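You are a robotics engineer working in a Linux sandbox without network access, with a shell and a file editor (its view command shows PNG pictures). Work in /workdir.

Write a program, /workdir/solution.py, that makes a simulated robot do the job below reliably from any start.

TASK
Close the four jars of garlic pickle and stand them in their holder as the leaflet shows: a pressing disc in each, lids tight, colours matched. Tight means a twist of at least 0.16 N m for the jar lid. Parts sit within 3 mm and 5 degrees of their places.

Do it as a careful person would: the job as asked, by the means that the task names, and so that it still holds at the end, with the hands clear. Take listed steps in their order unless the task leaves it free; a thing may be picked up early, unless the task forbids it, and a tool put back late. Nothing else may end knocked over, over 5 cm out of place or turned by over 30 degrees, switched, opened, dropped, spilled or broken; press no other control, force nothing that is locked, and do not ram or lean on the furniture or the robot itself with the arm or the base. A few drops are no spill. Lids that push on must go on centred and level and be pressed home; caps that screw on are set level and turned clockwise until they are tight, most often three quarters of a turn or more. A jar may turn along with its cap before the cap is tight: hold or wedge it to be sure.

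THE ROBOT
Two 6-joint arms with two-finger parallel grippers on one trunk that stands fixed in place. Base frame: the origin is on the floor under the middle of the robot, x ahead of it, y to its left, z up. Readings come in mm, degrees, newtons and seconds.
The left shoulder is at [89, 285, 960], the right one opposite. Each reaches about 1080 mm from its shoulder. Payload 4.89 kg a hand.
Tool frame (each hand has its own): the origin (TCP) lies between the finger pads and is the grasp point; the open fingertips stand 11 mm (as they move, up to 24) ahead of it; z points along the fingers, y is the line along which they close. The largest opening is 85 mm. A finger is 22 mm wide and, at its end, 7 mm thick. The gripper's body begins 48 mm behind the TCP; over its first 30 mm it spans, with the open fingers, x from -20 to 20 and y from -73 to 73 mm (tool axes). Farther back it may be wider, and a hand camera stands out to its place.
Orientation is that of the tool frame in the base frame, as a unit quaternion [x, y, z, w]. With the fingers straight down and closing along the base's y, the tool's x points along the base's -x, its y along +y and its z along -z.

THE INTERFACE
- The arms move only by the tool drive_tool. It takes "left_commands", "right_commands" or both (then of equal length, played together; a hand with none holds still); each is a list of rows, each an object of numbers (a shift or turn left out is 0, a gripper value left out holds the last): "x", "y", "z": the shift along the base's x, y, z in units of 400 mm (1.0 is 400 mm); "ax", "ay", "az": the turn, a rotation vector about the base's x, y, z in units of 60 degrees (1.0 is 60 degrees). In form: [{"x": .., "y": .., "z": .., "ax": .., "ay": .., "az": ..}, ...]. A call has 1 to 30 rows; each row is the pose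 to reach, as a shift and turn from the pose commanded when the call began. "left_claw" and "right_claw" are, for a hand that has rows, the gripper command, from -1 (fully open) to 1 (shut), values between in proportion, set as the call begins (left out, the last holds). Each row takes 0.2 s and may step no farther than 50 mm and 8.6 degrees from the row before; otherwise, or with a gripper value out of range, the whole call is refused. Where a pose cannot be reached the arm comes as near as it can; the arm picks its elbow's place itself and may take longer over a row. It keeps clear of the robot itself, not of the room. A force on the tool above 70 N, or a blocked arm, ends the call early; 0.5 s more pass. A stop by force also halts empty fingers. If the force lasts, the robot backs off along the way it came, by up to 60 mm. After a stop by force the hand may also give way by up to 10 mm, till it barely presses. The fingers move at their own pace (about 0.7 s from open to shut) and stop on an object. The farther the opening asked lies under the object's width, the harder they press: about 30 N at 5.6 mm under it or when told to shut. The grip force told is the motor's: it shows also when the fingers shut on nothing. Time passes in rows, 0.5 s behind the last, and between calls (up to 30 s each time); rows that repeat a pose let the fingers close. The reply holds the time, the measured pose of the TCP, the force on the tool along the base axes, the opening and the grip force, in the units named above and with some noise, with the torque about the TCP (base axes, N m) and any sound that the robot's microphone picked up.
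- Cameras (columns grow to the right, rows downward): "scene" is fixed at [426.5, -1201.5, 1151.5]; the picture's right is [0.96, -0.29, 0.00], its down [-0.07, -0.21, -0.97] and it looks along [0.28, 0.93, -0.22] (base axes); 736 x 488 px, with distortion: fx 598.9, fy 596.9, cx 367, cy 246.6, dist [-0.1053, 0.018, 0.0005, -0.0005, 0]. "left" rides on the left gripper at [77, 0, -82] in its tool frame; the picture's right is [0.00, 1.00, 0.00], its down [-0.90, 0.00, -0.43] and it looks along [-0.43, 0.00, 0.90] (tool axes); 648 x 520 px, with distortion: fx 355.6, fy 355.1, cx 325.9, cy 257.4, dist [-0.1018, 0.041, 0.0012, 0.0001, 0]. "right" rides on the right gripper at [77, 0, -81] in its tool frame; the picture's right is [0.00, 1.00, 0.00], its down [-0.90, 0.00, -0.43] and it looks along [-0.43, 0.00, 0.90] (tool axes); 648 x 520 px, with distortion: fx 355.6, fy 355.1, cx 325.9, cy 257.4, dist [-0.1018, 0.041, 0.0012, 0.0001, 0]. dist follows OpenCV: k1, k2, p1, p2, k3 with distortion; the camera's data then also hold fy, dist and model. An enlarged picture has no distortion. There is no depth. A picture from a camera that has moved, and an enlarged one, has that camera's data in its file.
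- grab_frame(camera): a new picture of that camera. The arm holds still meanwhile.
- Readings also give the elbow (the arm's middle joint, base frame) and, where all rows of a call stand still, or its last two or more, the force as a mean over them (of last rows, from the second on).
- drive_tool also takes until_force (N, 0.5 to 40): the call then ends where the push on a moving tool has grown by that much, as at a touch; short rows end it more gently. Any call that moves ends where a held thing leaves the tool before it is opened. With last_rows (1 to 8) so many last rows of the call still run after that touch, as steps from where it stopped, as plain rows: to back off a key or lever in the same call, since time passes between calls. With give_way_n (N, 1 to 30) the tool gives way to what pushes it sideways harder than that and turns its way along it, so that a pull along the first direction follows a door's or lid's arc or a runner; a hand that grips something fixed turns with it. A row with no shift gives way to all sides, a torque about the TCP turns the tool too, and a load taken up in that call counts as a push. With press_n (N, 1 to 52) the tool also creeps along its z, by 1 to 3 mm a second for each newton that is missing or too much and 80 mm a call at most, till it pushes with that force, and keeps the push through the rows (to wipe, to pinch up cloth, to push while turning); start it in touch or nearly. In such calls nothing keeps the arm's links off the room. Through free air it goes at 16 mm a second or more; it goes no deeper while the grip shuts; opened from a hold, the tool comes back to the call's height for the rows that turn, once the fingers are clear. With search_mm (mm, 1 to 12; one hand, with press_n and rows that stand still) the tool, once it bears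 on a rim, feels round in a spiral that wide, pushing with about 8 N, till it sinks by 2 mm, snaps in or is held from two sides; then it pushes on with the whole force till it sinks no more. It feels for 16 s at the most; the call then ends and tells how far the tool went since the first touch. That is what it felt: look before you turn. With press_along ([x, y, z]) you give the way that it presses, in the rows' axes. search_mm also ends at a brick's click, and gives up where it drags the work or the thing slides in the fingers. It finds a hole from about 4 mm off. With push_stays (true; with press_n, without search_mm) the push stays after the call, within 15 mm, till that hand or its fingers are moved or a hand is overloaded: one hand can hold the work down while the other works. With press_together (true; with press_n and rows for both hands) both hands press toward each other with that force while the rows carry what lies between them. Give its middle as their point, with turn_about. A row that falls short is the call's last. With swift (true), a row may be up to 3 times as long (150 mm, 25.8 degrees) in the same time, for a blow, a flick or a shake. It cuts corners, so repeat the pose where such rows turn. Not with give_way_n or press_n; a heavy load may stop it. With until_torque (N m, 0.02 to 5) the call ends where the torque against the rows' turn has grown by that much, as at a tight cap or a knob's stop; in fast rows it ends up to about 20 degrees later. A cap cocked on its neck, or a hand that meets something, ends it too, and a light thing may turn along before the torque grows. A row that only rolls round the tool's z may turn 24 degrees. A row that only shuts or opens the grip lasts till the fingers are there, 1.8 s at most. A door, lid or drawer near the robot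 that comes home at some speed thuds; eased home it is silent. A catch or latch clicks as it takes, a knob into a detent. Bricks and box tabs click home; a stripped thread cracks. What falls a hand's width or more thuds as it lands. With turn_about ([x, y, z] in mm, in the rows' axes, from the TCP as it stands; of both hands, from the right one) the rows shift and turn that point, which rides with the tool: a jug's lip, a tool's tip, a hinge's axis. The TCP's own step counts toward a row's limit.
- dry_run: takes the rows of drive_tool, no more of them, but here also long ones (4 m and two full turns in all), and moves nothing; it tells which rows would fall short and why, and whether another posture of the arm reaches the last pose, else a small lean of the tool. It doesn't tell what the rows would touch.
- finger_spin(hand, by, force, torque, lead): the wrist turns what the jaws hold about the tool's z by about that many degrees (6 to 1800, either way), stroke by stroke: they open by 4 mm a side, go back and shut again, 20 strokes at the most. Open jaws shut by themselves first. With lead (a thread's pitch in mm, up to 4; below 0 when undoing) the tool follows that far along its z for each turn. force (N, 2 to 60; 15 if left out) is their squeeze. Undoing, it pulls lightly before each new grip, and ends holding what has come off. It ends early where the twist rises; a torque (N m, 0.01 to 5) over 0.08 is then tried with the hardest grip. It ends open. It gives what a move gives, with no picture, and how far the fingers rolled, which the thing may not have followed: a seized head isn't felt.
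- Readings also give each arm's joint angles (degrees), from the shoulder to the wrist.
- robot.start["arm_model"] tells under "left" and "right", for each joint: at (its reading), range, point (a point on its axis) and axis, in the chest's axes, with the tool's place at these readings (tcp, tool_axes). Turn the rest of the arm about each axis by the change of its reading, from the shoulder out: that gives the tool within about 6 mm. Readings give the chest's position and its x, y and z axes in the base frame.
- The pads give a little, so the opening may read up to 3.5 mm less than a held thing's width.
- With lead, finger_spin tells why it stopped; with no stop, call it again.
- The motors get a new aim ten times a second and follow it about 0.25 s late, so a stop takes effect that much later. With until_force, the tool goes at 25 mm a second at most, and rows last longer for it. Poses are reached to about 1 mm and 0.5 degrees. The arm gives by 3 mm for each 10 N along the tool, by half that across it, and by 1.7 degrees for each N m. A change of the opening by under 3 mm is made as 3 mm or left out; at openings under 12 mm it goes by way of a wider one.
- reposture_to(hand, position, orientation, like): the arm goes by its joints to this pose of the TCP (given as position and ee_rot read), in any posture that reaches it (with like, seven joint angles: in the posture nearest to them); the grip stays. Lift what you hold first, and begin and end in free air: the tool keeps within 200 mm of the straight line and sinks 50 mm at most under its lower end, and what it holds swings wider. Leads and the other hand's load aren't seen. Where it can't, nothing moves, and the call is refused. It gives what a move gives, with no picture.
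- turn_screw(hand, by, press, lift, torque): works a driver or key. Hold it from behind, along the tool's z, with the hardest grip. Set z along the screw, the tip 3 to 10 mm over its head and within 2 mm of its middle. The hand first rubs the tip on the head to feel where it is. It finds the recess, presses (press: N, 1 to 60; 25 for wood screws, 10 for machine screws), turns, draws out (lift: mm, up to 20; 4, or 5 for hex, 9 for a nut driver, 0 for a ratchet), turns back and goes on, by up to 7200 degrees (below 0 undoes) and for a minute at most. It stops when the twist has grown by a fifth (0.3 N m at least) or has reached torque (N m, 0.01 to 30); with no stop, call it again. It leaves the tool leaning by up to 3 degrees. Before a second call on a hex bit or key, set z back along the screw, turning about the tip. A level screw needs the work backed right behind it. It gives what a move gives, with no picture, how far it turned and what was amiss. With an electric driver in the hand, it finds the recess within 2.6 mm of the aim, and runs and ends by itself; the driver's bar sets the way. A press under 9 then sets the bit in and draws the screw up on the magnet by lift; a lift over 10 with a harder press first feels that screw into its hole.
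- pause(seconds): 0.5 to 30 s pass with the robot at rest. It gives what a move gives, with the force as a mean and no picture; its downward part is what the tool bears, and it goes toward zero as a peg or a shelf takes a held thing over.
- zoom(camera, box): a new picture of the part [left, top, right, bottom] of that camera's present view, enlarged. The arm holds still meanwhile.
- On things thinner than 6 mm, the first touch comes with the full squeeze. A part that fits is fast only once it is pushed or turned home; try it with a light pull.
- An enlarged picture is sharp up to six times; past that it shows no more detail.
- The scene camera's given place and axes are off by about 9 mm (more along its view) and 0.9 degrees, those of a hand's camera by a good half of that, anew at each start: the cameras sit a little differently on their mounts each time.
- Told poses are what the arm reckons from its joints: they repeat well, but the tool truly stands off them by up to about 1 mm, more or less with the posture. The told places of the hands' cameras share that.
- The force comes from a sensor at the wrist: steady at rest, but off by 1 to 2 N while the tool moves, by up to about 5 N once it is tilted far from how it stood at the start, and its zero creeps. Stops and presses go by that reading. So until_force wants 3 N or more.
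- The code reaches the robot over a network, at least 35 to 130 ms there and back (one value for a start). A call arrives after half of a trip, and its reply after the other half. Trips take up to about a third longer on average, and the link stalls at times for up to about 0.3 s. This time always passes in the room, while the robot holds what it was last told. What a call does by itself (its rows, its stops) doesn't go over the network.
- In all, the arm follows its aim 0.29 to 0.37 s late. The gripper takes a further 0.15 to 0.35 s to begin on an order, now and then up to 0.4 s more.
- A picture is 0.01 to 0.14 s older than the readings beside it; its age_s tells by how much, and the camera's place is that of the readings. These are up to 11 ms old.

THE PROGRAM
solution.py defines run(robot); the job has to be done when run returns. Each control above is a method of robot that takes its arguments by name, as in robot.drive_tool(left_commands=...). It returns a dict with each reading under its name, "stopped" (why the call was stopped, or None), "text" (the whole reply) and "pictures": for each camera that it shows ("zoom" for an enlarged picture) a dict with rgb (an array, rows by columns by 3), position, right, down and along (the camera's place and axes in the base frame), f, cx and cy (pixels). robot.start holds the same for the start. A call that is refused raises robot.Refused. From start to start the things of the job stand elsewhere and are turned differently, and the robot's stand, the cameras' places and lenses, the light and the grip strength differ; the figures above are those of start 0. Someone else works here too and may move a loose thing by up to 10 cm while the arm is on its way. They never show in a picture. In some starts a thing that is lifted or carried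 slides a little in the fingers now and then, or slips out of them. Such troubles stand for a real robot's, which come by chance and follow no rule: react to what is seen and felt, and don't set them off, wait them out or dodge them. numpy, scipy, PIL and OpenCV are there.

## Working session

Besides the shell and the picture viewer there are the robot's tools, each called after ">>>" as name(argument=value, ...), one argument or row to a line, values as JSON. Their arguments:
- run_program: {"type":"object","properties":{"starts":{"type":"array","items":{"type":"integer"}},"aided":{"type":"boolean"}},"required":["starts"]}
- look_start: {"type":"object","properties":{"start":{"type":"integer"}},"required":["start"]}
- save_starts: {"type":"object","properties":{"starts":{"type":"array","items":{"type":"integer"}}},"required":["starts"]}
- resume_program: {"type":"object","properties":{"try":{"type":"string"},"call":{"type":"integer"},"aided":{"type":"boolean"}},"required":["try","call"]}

Start 0 reads:
clock: 0.0
left_position: [660.0, 413.1, 1088.1]
left_ee_rot: [0.0, 1.0, 0.0, 0.0]
left_ft_force: [0.0, 0.0, 0.0]
left_moment: [0.0, 0.0, 0.0]
left_gripper_width: 85.1
left_grip_force: 0.0
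left_joint angles: [-12.3, 13.0, 0.0, 83.4, 96.4, 90.0, -12.3]
left_elbow: [154.9, 433.2, 1373.9]
right_position: [539.1, -153.6, 1064.0]
right_ee_rot: [0.001, 1.0, 0.001, 0.0]
right_ft_force: [0.0, 0.0, 0.0]
right_moment: [0.0, 0.0, 0.0]
right_gripper_width: 85.1
right_grip_force: 0.0
right_joint angles: [14.9, 6.3, 0.0, 94.9, 101.3, 89.9, 14.9]
right_elbow: [103.1, -400.8, 1382.0]
chest position: [-0.1, 0.1, 959.8]
chest axes: [[1.0, 0.0, 0.0], [0.0, 1.0, 0.0], [0.0, 0.0, 1.0]]
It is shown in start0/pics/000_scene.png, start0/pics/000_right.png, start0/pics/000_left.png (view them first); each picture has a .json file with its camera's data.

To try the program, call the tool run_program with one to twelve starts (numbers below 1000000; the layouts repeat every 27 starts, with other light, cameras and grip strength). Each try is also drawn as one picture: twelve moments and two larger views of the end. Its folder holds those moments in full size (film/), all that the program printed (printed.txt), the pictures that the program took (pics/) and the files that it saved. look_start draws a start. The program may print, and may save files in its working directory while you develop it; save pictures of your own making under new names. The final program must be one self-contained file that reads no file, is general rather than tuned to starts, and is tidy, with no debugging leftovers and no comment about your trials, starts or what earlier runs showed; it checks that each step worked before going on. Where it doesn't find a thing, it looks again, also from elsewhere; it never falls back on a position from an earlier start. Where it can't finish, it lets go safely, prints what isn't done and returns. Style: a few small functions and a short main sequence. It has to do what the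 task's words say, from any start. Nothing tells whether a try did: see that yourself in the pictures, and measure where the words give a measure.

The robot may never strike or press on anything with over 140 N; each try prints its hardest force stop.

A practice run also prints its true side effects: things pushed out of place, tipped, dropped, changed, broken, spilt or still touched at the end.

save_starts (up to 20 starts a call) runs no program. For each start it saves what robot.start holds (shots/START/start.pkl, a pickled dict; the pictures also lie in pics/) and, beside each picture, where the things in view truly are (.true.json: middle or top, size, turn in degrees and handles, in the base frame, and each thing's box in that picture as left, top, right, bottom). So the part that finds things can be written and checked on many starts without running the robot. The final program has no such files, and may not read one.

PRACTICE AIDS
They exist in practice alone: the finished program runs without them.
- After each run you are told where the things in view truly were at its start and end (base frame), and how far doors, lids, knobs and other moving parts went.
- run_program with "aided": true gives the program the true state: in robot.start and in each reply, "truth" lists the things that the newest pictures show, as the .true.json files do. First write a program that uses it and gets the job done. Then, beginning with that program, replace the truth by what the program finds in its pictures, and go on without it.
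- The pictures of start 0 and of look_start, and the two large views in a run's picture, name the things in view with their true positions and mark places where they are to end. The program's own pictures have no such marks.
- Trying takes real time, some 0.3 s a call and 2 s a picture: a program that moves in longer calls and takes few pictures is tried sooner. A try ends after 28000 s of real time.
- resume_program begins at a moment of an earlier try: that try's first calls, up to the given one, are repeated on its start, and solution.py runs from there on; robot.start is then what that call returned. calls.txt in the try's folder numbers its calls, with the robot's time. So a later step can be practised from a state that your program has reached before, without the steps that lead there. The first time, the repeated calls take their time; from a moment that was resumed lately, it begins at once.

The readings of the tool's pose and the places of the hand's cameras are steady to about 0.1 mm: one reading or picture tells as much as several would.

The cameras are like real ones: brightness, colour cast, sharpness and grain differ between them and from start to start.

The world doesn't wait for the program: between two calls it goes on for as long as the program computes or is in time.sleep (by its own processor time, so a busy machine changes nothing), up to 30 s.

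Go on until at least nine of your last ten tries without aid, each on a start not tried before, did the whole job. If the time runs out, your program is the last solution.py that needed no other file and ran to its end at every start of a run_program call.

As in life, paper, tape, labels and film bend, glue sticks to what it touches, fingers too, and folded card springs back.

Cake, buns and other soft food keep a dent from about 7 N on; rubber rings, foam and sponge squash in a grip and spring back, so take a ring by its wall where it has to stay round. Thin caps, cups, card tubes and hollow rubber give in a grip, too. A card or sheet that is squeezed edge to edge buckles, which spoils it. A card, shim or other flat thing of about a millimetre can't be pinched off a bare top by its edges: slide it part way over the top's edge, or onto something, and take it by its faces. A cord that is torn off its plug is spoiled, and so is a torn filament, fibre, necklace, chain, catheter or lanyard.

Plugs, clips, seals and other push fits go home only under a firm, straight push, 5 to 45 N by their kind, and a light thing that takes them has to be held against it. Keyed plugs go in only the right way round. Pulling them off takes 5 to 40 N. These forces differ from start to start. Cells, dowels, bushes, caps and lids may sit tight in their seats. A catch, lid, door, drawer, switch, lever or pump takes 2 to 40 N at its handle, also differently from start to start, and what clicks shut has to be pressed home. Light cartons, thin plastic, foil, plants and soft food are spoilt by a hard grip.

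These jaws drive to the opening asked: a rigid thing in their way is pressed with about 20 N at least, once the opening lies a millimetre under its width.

```bash
cd /workdir; ls -laR . | head -50; cat start0/pics/*.json; nproc; python3 -c "import cv2, scipy, numpy; print(cv2.__version__, scipy.__version__, numpy.__version__)"
```

```text
.:
total 16
drwxr-xr-x  4 agent agent 4096 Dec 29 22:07 .
drwxr-xr-x 22 root  root  4096 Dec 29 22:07 ..
drwxr-xr-x  2 agent agent 4096 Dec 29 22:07 pics
drwxr-xr-x  3 agent agent 4096 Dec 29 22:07 start0

./pics:
total 8
drwxr-xr-x 2 agent agent 4096 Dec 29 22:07 .
drwxr-xr-x 4 agent agent 4096 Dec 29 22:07 ..

./start0:
total 12
drwxr-xr-x 3 agent agent 4096 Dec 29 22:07 .
drwxr-xr-x 4 agent agent 4096 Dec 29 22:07 ..
drwxr-xr-x 2 agent agent 4096 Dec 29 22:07 pics

./start0/pics:
total 1264
drwxr-xr-x 2 agent agent   4096 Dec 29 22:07 .
drwxr-xr-x 3 agent agent   4096 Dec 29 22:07 ..
-rw-r--r-- 1 agent agent    266 Jan  1  1970 000_left.json
-rw-r--r-- 1 agent agent 393216 Jan  1  1970 000_left.png
-rw-r--r-- 1 agent agent    272 Jan  1  1970 000_right.json
-rw-r--r-- 1 agent agent 383521 Jan  1  1970 000_right.png
-rw-r--r-- 1 agent agent    274 Jan  1  1970 000_scene.json
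-rw-r--r-- 1 agent agent 493643 Jan  1  1970 000_scene.png
{"position": [582.8, 412.8, 1169.9], "right": [-0.0012, 1.0, 0.0008], "down": [0.9028, 0.0007, 0.43], "along": [0.43, 0.0012, -0.9028], "f": 355.6, "cx": 325.9, "cy": 257.4, "fy": 355.1, "dist": [-0.1018, 0.041, 0.0012, 0.0001, 0], "model": "radial", "age_s": 0.017}{"position": [461.5, -154.2, 1145.7], "right": [-0.0004, 1.0, 0.0026], "down": [0.9025, -0.0007, 0.4308], "along": [0.4308, 0.0025, -0.9025], "f": 355.6, "cx": 325.9, "cy": 257.4, "fy": 355.1, "dist": [-0.1018, 0.041, 0.0012, 0.0001, 0], "model": "radial", "age_s": 0.044}{"position": [426.5, -1201.5, 1151.5], "right": [0.9567, -0.291, 0.0], "down": [-0.065, -0.2135, -0.9748], "along": [0.2837, 0.9326, -0.2232], "f": 598.9, "cx": 367.0, "cy": 246.6, "fy": 596.9, "dist": [-0.1053, 0.018, 0.0005, -0.0005, 0], "model": "radial", "age_s": 0.055}2
4.12.0 1.16.1 2.3.5
```

View /workdir/start0/pics/000_scene.png

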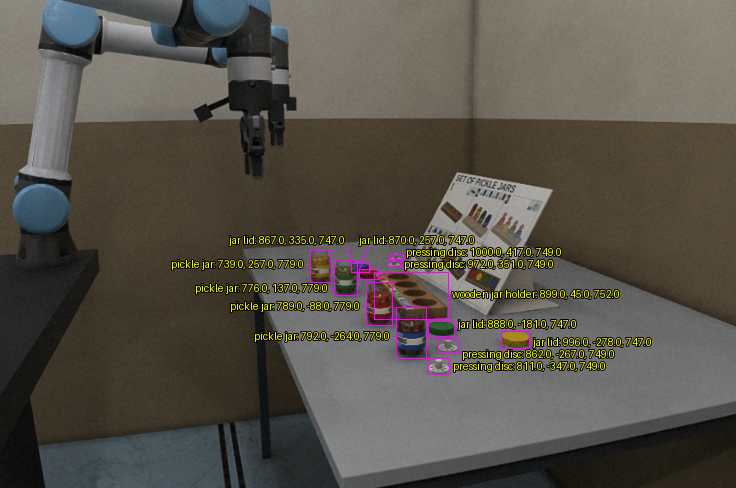

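View /workdir/start0/pics/000_right.png

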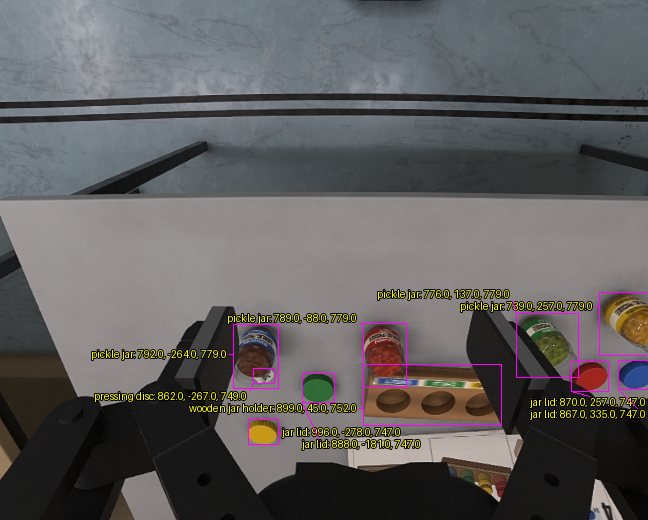

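View /workdir/start0/pics/000_left.png

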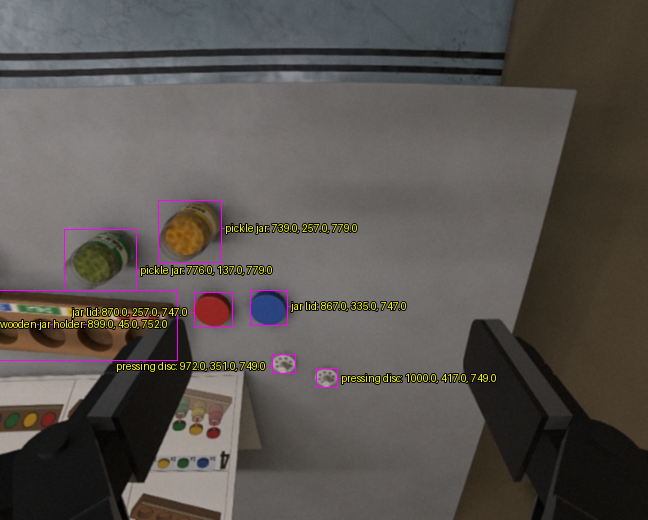

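>>> save_starts(
  starts=[0,1,2,3,4,5,6,7,8,9,10,11,12,13,14,15,16,17,18,19],
)

```text
shots/0: start.pkl, pics/000_scene.true.json, pics/000_right.true.json, pics/000_left.true.json
shots/1: start.pkl, pics/000_scene.true.json, pics/000_right.true.json, pics/000_left.true.json
shots/2: start.pkl, pics/000_scene.true.json, pics/000_right.true.json, pics/000_left.true.json
shots/3: start.pkl, pics/000_scene.true.json, pics/000_right.true.json, pics/000_left.true.json
shots/4: start.pkl, pics/000_scene.true.json, pics/000_right.true.json, pics/000_left.true.json
shots/5: start.pkl, pics/000_scene.true.json, pics/000_right.true.json, pics/000_left.true.json
shots/6: start.pkl, pics/000_scene.true.json, pics/000_right.true.json, pics/000_left.true.json
shots/7: start.pkl, pics/000_scene.true.json, pics/000_right.true.json, pics/000_left.true.json
shots/8: start.pkl, pics/000_scene.true.json, pics/000_right.true.json, pics/000_left.true.json
shots/9: start.pkl, pics/000_scene.true.json, pics/000_right.true.json, pics/000_left.true.json
shots/10: start.pkl, pics/000_scene.true.json, pics/000_right.true.json, pics/000_left.true.json
shots/11: start.pkl, pics/000_scene.true.json, pics/000_right.true.json, pics/000_left.true.json
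shots/12: start.pkl, pics/000_scene.true.json, pics/000_right.true.json, pics/000_left.true.json
shots/13: start.pkl, pics/000_scene.true.json, pics/000_right.true.json, pics/000_left.true.json
shots/14: start.pkl, pics/000_scene.true.json, pics/000_right.true.json, pics/000_left.true.json
shots/15: start.pkl, pics/000_scene.true.json, pics/000_right.true.json, pics/000_left.true.json
shots/16: start.pkl, pics/000_scene.true.json, pics/000_right.true.json, pics/000_left.true.json
shots/17: start.pkl, pics/000_scene.true.json, pics/000_right.true.json, pics/000_left.true.json
shots/18: start.pkl, pics/000_scene.true.json, pics/000_right.true.json, pics/000_left.true.json
shots/19: start.pkl, pics/000_scene.true.json, pics/000_right.true.json, pics/000_left.true.json
```

```bash
cd /workdir; ls shots shots/0 shots/0/pics; cat shots/0/pics/*scene*.true.json
```

```text
shots:
0
1
10
11
12
13
14
15
16
17
18
19
2
3
4
5
6
7
8
9

shots/0:
pics
start.pkl

shots/0/pics:
000_left.json
000_left.png
000_left.true.json
000_right.json
000_right.png
000_right.true.json
000_scene.json
000_scene.png
000_scene.true.json
{"time_s": 0.0, "things": [{"name": "wooden jar holder", "centre": [899.0, 45.0, 752.0], "size": [300.0, 92.0, 24.0], "yaw": -94.0, "tilt": 0, "foot_top_z": [740.0, 764.0], "box": [374, 272, 448, 319]}, {"name": "pickle jar", "centre": [789.0, -88.0, 779.0], "size": [52.0, 52.0, 79.0], "yaw": -95.0, "tilt": 0, "foot_top_z": [740.0, 819.0], "box": [366, 282, 392, 325]}, {"name": "pressing disc", "centre": [811.0, -347.0, 749.0], "size": [35.0, 35.0, 18.0], "yaw": -118.0, "tilt": 0, "foot_top_z": [740.0, 758.0], "box": [428, 358, 449, 374]}, {"name": "pickle jar", "centre": [739.0, 257.0, 779.0], "size": [52.0, 52.0, 79.0], "yaw": -74.0, "tilt": 0, "foot_top_z": [740.0, 819.0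], "box": [310, 250, 331, 282]}, {"name": "pressing disc", "centre": [972.0, 351.0, 749.0], "size": [35.0, 35.0, 18.0], "yaw": -110.0, "tilt": 0, "foot_top_z": [740.0, 758.0], "box": [388, 259, 400, 267]}, {"name": "pickle jar", "centre": [776.0, 137.0, 779.0], "size": [52.0, 52.0, 79.0], "yaw": -104.0, "tilt": 0, "foot_top_z": [740.0, 819.0], "box": [334, 260, 357, 295]}, {"name": "pressing disc", "centre": [862.0, -267.0, 749.0], "size": [35.0, 35.0, 18.0], "yaw": -116.0, "tilt": 0, "foot_top_z": [740.0, 758.0], "box": [438, 339, 458, 352]}, {"name": "pickle jar", "centre": [792.0, -264.0, 779.0], "size": [52.0, 52.0, 79.0], "yaw": -93.0, "tilt": 0, "foot_top_z": [740.0, 819.0], "box": [396, 307, 426, 358]}, {"name": "pressing disc", "centre": [1000.0, 417.0, 749.0], "size": [35.0, 35.0, 18.0], "yaw": -121.0, "tilt": 0, "foot_top_z": [740.0, 758.0], "box": [390, 254, 402, 261]}, {"name": "jar lid", "centre": [870.0, 257.0, 747.0], "size": [50.0, 50.0, 14.0], "yaw": -84.0, "tilt": 0, "foot_top_z": [740.0, 753.0], "box": [359, 269, 378, 279]}, {"name": "jar lid", "centre": [996.0, -278.0, 747.0], "size": [50.0, 50.0, 14.0], "yaw": -76.0, "tilt": 0, "foot_top_z": [740.0, 753.0], "box": [501, 331, 529, 348]}, {"name": "jar lid", "centre": [888.0, -181.0, 747.0], "size": [50.0, 50.0, 14.0], "yaw": -98.0, "tilt": 0, "foot_top_z": [740.0, 753.0], "box": [428, 321, 454, 336]}, {"name": "jar lid", "centre": [867.0, 335.0, 747.0], "size": [50.0, 50.0, 14.0], "yaw": -103.0, "tilt": 0, "foot_top_z": [740.0, 753.0], "box": [351, 263, 369, 272]}]}
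```

>>> save_starts(
  starts=[20,21,22,23,24,25,26,27,28,29,30,31,32,33,34,35,36,37,38,39],
)

```text
shots/20: start.pkl, pics/000_scene.true.json, pics/000_right.true.json, pics/000_left.true.json
shots/21: start.pkl, pics/000_scene.true.json, pics/000_right.true.json, pics/000_left.true.json
shots/22: start.pkl, pics/000_scene.true.json, pics/000_right.true.json, pics/000_left.true.json
shots/23: start.pkl, pics/000_scene.true.json, pics/000_right.true.json, pics/000_left.true.json
shots/24: start.pkl, pics/000_scene.true.json, pics/000_right.true.json, pics/000_left.true.json
shots/25: start.pkl, pics/000_scene.true.json, pics/000_right.true.json, pics/000_left.true.json
shots/26: start.pkl, pics/000_scene.true.json, pics/000_right.true.json, pics/000_left.true.json
shots/27: start.pkl, pics/000_scene.true.json, pics/000_right.true.json, pics/000_left.true.json
shots/28: start.pkl, pics/000_scene.true.json, pics/000_right.true.json, pics/000_left.true.json
shots/29: start.pkl, pics/000_scene.true.json, pics/000_right.true.json, pics/000_left.true.json
shots/30: start.pkl, pics/000_scene.true.json, pics/000_right.true.json, pics/000_left.true.json
shots/31: start.pkl, pics/000_scene.true.json, pics/000_right.true.json, pics/000_left.true.json
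shots/32: start.pkl, pics/000_scene.true.json, pics/000_right.true.json, pics/000_left.true.json
shots/33: start.pkl, pics/000_scene.true.json, pics/000_right.true.json, pics/000_left.true.json
shots/34: start.pkl, pics/000_scene.true.json, pics/000_right.true.json, pics/000_left.true.json
shots/35: start.pkl, pics/000_scene.true.json, pics/000_right.true.json, pics/000_left.true.json
shots/36: start.pkl, pics/000_scene.true.json, pics/000_right.true.json, pics/000_left.true.json
shots/37: start.pkl, pics/000_scene.true.json, pics/000_right.true.json, pics/000_left.true.json
shots/38: start.pkl, pics/000_scene.true.json, pics/000_right.true.json, pics/000_left.true.json
shots/39: start.pkl, pics/000_scene.true.json, pics/000_right.true.json, pics/000_left.true.json
```

```bash
cd /workdir; python3 -c "
import pickle, numpy as np
s=pickle.load(open('shots/0/start.pkl','rb'))
def show(d,ind=0):
    for k,v in d.items():
        if isinstance(v,dict): print(' '*ind+k+':'); show(v,ind+2)
        elif isinstance(v,np.ndarray): print(' '*ind+k,v.shape, v if v.size<10 else '')
        else: print(' '*ind+k,repr(v))
show(s)
"
python3 - <<'E'
import json,glob
for i in range(20):
    T={}
    for c in ['scene','left','right']:
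        for t in json.load(open(f'/workdir/shots/{i}/pics/000_{c}.true.json'))['things']:
            T[(t['name'],tuple(t['centre']))]=t
    print(i)
    for k in sorted(T): 
        t=T[k]; print('   ',k, t['size'],t['yaw'],t['tilt'],t['foot_top_z'], {a:b for a,b in t.items() if a not in ('name','centre','size','yaw','tilt','foot_top_z','box')})
    if i>4: break
E
```

```text
stopped None
text 'clock: 0.0\nleft_position: [660.0, 413.1, 1088.1]\nleft_ee_rot: [0.0, 1.0, 0.0, 0.0]\nleft_ft_force: [0.0, 0.0, 0.0]\nleft_moment: [0.0, 0.0, 0.0]\nleft_gripper_width: 85.1\nleft_grip_force: 0.0\nleft_joint angles: [-12.3, 13.0, 0.0, 83.4, 96.4, 90.0, -12.3]\nleft_elbow: [154.9, 433.2, 1373.9]\nright_position: [539.1, -153.6, 1064.0]\nright_ee_rot: [0.001, 1.0, 0.001, 0.0]\nright_ft_force: [0.0, 0.0, 0.0]\nright_moment: [0.0, 0.0, 0.0]\nright_gripper_width: 85.1\nright_grip_force: 0.0\nright_joint angles: [14.9, 6.3, 0.0, 94.9, 101.3, 89.9, 14.9]\nright_elbow: [103.1, -400.8, 1382.0]\nchest position: [-0.1, 0.1, 959.8]\nchest axes: [[1.0, 0.0, 0.0], [0.0, 1.0, 0.0], [0.0, 0.0, 1.0]]'
clock 0.0
left_position [660.0, 413.1, 1088.1]
left_ee_rot [0.0, 1.0, 0.0, 0.0]
left_ft_force [0.0, 0.0, 0.0]
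left_moment [0.0, 0.0, 0.0]
left_gripper_width 85.1
left_grip_force 0.0
left_joint angles [-12.3, 13.0, 0.0, 83.4, 96.4, 90.0, -12.3]
left_elbow [154.9, 433.2, 1373.9]
right_position [539.1, -153.6, 1064.0]
right_ee_rot [0.001, 1.0, 0.001, 0.0]
right_ft_force [0.0, 0.0, 0.0]
right_moment [0.0, 0.0, 0.0]
right_gripper_width 85.1
right_grip_force 0.0
right_joint angles [14.9, 6.3, 0.0, 94.9, 101.3, 89.9, 14.9]
right_elbow [103.1, -400.8, 1382.0]
chest position [-0.1, 0.1, 959.8]
chest axes [[1.0, 0.0, 0.0], [0.0, 1.0, 0.0], [0.0, 0.0, 1.0]]
pictures:
  scene:
    position (3,) [  426.5 -1201.5  1151.5]
    right (3,) [ 0.9567 -0.291   0.    ]
    down (3,) [-0.065  -0.2135 -0.9748]
    along (3,) [ 0.2837  0.9326 -0.2232]
    f 598.9
    cx 367.0
    cy 246.6
    fy 596.9
    dist (5,) [-0.1053  0.018   0.0005 -0.0005  0.    ]
    model 'radial'
    age_s 0.055
    rgb (488, 736, 3) 
  right:
    position (3,) [ 461.5 -154.2 1145.7]
    right (3,) [-4.0e-04  1.0e+00  2.6e-03]
    down (3,) [ 9.025e-01 -7.000e-04  4.308e-01]
    along (3,) [ 0.4308  0.0025 -0.9025]
    f 355.6
    cx 325.9
    cy 257.4
    fy 355.1
    dist (5,) [-1.018e-01  4.100e-02  1.200e-03  1.000e-04  0.000e+00]
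    model 'radial'
    age_s 0.044
    rgb (520, 648, 3) 
  left:
    position (3,) [ 582.8  412.8 1169.9]
    right (3,) [-1.2e-03  1.0e+00  8.0e-04]
    down (3,) [9.028e-01 7.000e-04 4.300e-01]
    along (3,) [ 0.43    0.0012 -0.9028]
    f 355.6
    cx 325.9
    cy 257.4
    fy 355.1
    dist (5,) [-1.018e-01  4.100e-02  1.200e-03  1.000e-04  0.000e+00]
    model 'radial'
    age_s 0.017
    rgb (520, 648, 3) 
arm_model:
  left:
    at [-12.26, 13.0, 0.0, 83.41, 96.36, 90.0, -12.27]
    range [[-170.0, 170.0], [-95.0, 112.0], [0.0, 0.0], [2.0, 164.0], [-66.0, 273.0], [-170.0, 170.0], [-175.0, 175.0]]
    point [[60.0, 420.0, 0.0], [89.3, 285.1, 0.0], [89.3, 285.1, 0.0], [154.9, 433.5, 414.1], [535.6, 516.2, 370.3], [562.5, 392.1, 370.3], [660.2, 413.3, 270.3]]
    axis [[0.0, 0.0, -1.0], [-0.2123, 0.9772, 0.0], [0.0, 0.0, 0.0], [-0.2123, 0.9772, 0.0], [0.2123, -0.9772, 0.0], [0.9772, 0.2123, -0.0008], [0.0008, 0.0002, 1.0]]
    slides [False, False, False, False, False, False, False]
    tcp [660.1, 413.2, 128.2]
    tool_axes [[-1.0, 0.0002, 0.0008], [0.0002, 1.0, -0.0002], [-0.0008, -0.0002, -1.0]]
  right:
    at [14.88, 6.32, 0.0, 94.92, 101.27, 89.92, 14.93]
    range [[-170.0, 170.0], [-95.0, 112.0], [0.0, 0.0], [2.0, 164.0], [-66.0, 273.0], [-170.0, 170.0], [-175.0, 175.0]]
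    point [[60.0, -420.0, 0.0], [24.6, -286.6, 0.0], [24.6, -286.6, 0.0], [103.4, -401.2, 422.4], [475.0, -302.5, 346.0], [442.4, -179.8, 346.0], [539.1, -153.9, 246.1]]
    axis [[0.0, 0.0, 1.0], [-0.2568, 0.9665, 0.0], [0.0, 0.0, 0.0], [-0.2568, 0.9665, 0.0], [0.2568, -0.9665, 0.0], [-0.9665, -0.2568, -0.0006], [0.0002, 0.0015, -1.0]]
    slides [False, False, False, False, False, False, False]
    tcp [539.1, -153.7, 104.1]
    tool_axes [[-1.0, 0.001, -0.0002], [0.001, 1.0, 0.0015], [0.0002, 0.0015, -1.0]]
0
    ('jar lid', (867.0, 335.0, 747.0)) [50.0, 50.0, 14.0] -103.0 0 [740.0, 753.0] {}
    ('jar lid', (870.0, 257.0, 747.0)) [50.0, 50.0, 14.0] -84.0 0 [740.0, 753.0] {}
    ('jar lid', (888.0, -181.0, 747.0)) [50.0, 50.0, 14.0] -98.0 0 [740.0, 753.0] {}
    ('jar lid', (996.0, -278.0, 747.0)) [50.0, 50.0, 14.0] -76.0 0 [740.0, 753.0] {}
    ('pickle jar', (739.0, 257.0, 779.0)) [52.0, 52.0, 79.0] -74.0 0 [740.0, 819.0] {}
    ('pickle jar', (776.0, 137.0, 779.0)) [52.0, 52.0, 79.0] -104.0 0 [740.0, 819.0] {}
    ('pickle jar', (789.0, -88.0, 779.0)) [52.0, 52.0, 79.0] -95.0 0 [740.0, 819.0] {}
    ('pickle jar', (792.0, -264.0, 779.0)) [52.0, 52.0, 79.0] -93.0 0 [740.0, 819.0] {}
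    ('pressing disc', (811.0, -347.0, 749.0)) [35.0, 35.0, 18.0] -118.0 0 [740.0, 758.0] {}
    ('pressing disc', (862.0, -267.0, 749.0)) [35.0, 35.0, 18.0] -116.0 0 [740.0, 758.0] {}
    ('pressing disc', (972.0, 351.0, 749.0)) [35.0, 35.0, 18.0] -110.0 0 [740.0, 758.0] {}
    ('pressing disc', (1000.0, 417.0, 749.0)) [35.0, 35.0, 18.0] -121.0 0 [740.0, 758.0] {}
    ('wooden jar holder', (899.0, 45.0, 752.0)) [300.0, 92.0, 24.0] -94.0 0 [740.0, 764.0] {}
1
    ('jar lid', (867.0, 281.0, 747.0)) [50.0, 50.0, 14.0] -92.0 0 [740.0, 753.0] {}
    ('jar lid', (889.0, -188.0, 747.0)) [50.0, 50.0, 14.0] -113.0 0 [740.0, 753.0] {}
    ('jar lid', (928.0, -262.0, 747.0)) [50.0, 50.0, 14.0] -90.0 0 [740.0, 753.0] {}
    ('jar lid', (951.0, 285.0, 747.0)) [50.0, 50.0, 14.0] -84.0 0 [740.0, 753.0] {}
    ('pickle jar', (750.0, -73.0, 779.0)) [52.0, 52.0, 79.0] -113.0 0 [740.0, 819.0] {}
    ('pickle jar', (767.0, 191.0, 779.0)) [52.0, 52.0, 79.0] -98.0 0 [740.0, 819.0] {}
    ('pickle jar', (775.0, 326.0, 779.0)) [52.0, 52.0, 79.0] -64.0 0 [740.0, 819.0] {}
    ('pickle jar', (795.0, -200.0, 779.0)) [52.0, 52.0, 79.0] -81.0 0 [740.0, 819.0] {}
    ('pressing disc', (788.0, 415.0, 749.0)) [35.0, 35.0, 18.0] -70.0 0 [740.0, 758.0] {}
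    ('pressing disc', (792.0, -355.0, 749.0)) [35.0, 35.0, 18.0] -107.0 0 [740.0, 758.0] {}
    ('pressing disc', (880.0, 457.0, 749.0)) [35.0, 35.0, 18.0] -110.0 0 [740.0, 758.0] {}
    ('pressing disc', (957.0, -341.0, 749.0)) [35.0, 35.0, 18.0] -91.0 0 [740.0, 758.0] {}
    ('wooden jar holder', (907.0, 49.0, 752.0)) [300.0, 92.0, 24.0] -102.0 0 [740.0, 764.0] {}
2
    ('jar lid', (848.0, -238.0, 747.0)) [50.0, 50.0, 14.0] -107.0 0 [740.0, 753.0] {}
    ('jar lid', (950.0, 256.0, 747.0)) [50.0, 50.0, 14.0] -98.0 0 [740.0, 753.0] {}
    ('jar lid', (957.0, 347.0, 747.0)) [50.0, 50.0, 14.0] -114.0 0 [740.0, 753.0] {}
    ('jar lid', (985.0, -172.0, 747.0)) [50.0, 50.0, 14.0] -110.0 0 [740.0, 753.0] {}
    ('pickle jar', (751.0, -254.0, 779.0)) [52.0, 52.0, 79.0] -100.0 0 [740.0, 819.0] {}
    ('pickle jar', (766.0, 264.0, 779.0)) [52.0, 52.0, 79.0] -66.0 0 [740.0, 819.0] {}
    ('pickle jar', (863.0, -151.0, 779.0)) [52.0, 52.0, 79.0] -105.0 0 [740.0, 819.0] {}
    ('pickle jar', (875.0, 291.0, 779.0)) [52.0, 52.0, 79.0] -99.0 0 [740.0, 819.0] {}
    ('pressing disc', (783.0, 423.0, 749.0)) [35.0, 35.0, 18.0] -67.0 0 [740.0, 758.0] {}
    ('pressing disc', (789.0, -327.0, 749.0)) [35.0, 35.0, 18.0] -77.0 0 [740.0, 758.0] {}
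    ('pressing disc', (904.0, 469.0, 749.0)) [35.0, 35.0, 18.0] -124.0 0 [740.0, 758.0] {}
    ('pressing disc', (972.0, -303.0, 749.0)) [35.0, 35.0, 18.0] -106.0 0 [740.0, 758.0] {}
    ('wooden jar holder', (888.0, 54.0, 752.0)) [300.0, 92.0, 24.0] -108.0 0 [740.0, 764.0] {}
3
    ('jar lid', (902.0, 262.0, 747.0)) [50.0, 50.0, 14.0] -91.0 0 [740.0, 753.0] {}
    ('jar lid', (938.0, -208.0, 747.0)) [50.0, 50.0, 14.0] -82.0 0 [740.0, 753.0] {}
    ('jar lid', (946.0, 329.0, 747.0)) [50.0, 50.0, 14.0] -92.0 0 [740.0, 753.0] {}
    ('jar lid', (1052.0, -139.0, 747.0)) [50.0, 50.0, 14.0] -96.0 0 [740.0, 753.0] {}
    ('pickle jar', (769.0, -56.0, 779.0)) [52.0, 52.0, 79.0] -111.0 0 [740.0, 819.0] {}
    ('pickle jar', (778.0, 173.0, 779.0)) [52.0, 52.0, 79.0] -104.0 0 [740.0, 819.0] {}
    ('pickle jar', (782.0, 255.0, 779.0)) [52.0, 52.0, 79.0] -100.0 0 [740.0, 819.0] {}
    ('pickle jar', (856.0, -236.0, 779.0)) [52.0, 52.0, 79.0] -107.0 0 [740.0, 819.0] {}
    ('pressing disc', (744.0, 355.0, 749.0)) [35.0, 35.0, 18.0] -76.0 0 [740.0, 758.0] {}
    ('pressing disc', (853.0, -335.0, 749.0)) [35.0, 35.0, 18.0] -105.0 0 [740.0, 758.0] {}
    ('pressing disc', (884.0, 409.0, 749.0)) [35.0, 35.0, 18.0] -120.0 0 [740.0, 758.0] {}
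    ('pressing disc', (923.0, -311.0, 749.0)) [35.0, 35.0, 18.0] -82.0 0 [740.0, 758.0] {}
    ('wooden jar holder', (909.0, 57.0, 752.0)) [300.0, 92.0, 24.0] -104.0 0 [740.0, 764.0] {}
4
    ('jar lid', (929.0, 262.0, 747.0)) [50.0, 50.0, 14.0] -120.0 0 [740.0, 753.0] {}
    ('jar lid', (956.0, -243.0, 747.0)) [50.0, 50.0, 14.0] -70.0 0 [740.0, 753.0] {}
    ('jar lid', (1009.0, 358.0, 747.0)) [50.0, 50.0, 14.0] -66.0 0 [740.0, 753.0] {}
    ('jar lid', (1015.0, -81.0, 747.0)) [50.0, 50.0, 14.0] -112.0 0 [740.0, 753.0] {}
    ('pickle jar', (733.0, 132.0, 779.0)) [52.0, 52.0, 79.0] -120.0 0 [740.0, 819.0] {}
    ('pickle jar', (771.0, -262.0, 779.0)) [52.0, 52.0, 79.0] -40.0 0 [740.0, 819.0] {}
    ('pickle jar', (775.0, 275.0, 779.0)) [52.0, 52.0, 79.0] -82.0 0 [740.0, 819.0] {}
    ('pickle jar', (874.0, -156.0, 779.0)) [52.0, 52.0, 79.0] -92.0 0 [740.0, 819.0] {}
    ('pressing disc', (756.0, 418.0, 749.0)) [35.0, 35.0, 18.0] -91.0 0 [740.0, 758.0] {}
    ('pressing disc', (846.0, -229.0, 749.0)) [35.0, 35.0, 18.0] -119.0 0 [740.0, 758.0] {}
    ('pressing disc', (934.0, 431.0, 749.0)) [35.0, 35.0, 18.0] -101.0 0 [740.0, 758.0] {}
    ('pressing disc', (976.0, -359.0, 749.0)) [35.0, 35.0, 18.0] -122.0 0 [740.0, 758.0] {}
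    ('wooden jar holder', (885.0, 61.0, 752.0)) [300.0, 92.0, 24.0] -90.0 0 [740.0, 764.0] {}
5
    ('jar lid', (866.0, -155.0, 747.0)) [50.0, 50.0, 14.0] -53.0 0 [740.0, 753.0] {}
    ('jar lid', (953.0, 255.0, 747.0)) [50.0, 50.0, 14.0] -90.0 0 [740.0, 753.0] {}
    ('jar lid', (971.0, -174.0, 747.0)) [50.0, 50.0, 14.0] -75.0 0 [740.0, 753.0] {}
    ('jar lid', (992.0, 375.0, 747.0)) [50.0, 50.0, 14.0] -72.0 0 [740.0, 753.0] {}
    ('pickle jar', (773.0, -177.0, 779.0)) [52.0, 52.0, 79.0] -143.0 0 [740.0, 819.0] {}
    ('pickle jar', (773.0, 291.0, 779.0)) [52.0, 52.0, 79.0] -70.0 0 [740.0, 819.0] {}
    ('pickle jar', (869.0, -252.0, 779.0)) [52.0, 52.0, 79.0] -86.0 0 [740.0, 819.0] {}
    ('pickle jar', (869.0, 299.0, 779.0)) [52.0, 52.0, 79.0] -104.0 0 [740.0, 819.0] {}
    ('pressing disc', (774.0, 397.0, 749.0)) [35.0, 35.0, 18.0] -108.0 0 [740.0, 758.0] {}
    ('pressing disc', (791.0, -335.0, 749.0)) [35.0, 35.0, 18.0] -120.0 0 [740.0, 758.0] {}
    ('pressing disc', (901.0, 415.0, 749.0)) [35.0, 35.0, 18.0] -91.0 0 [740.0, 758.0] {}
    ('pressing disc', (931.0, -342.0, 749.0)) [35.0, 35.0, 18.0] -86.0 0 [740.0, 758.0] {}
    ('wooden jar holder', (838.0, 58.0, 752.0)) [300.0, 92.0, 24.0] -99.0 0 [740.0, 764.0] {}
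```

```bash
cd /workdir; mkdir -p tmp; python3 - <<'E'
from PIL import Image
import numpy as np
W,H=648,520
for c in ['scene','left','right']:
    ims=[Image.open(f'shots/{i}/pics/000_{c}.png') for i in range(1,7)]
    w,h=ims[0].size
    M=Image.new('RGB',(w*3,h*2))
    for k,im in enumerate(ims): M.paste(im,((k%3)*w,(k//3)*h))
    M.save(f'tmp/m_{c}.png')
E
python3 - <<'E'
import json,glob
import matplotlib
E
```

```text
Traceback (most recent call last):
  File "<stdin>", line 2, in <module>
ModuleNotFoundError: No module named 'matplotlib'
```

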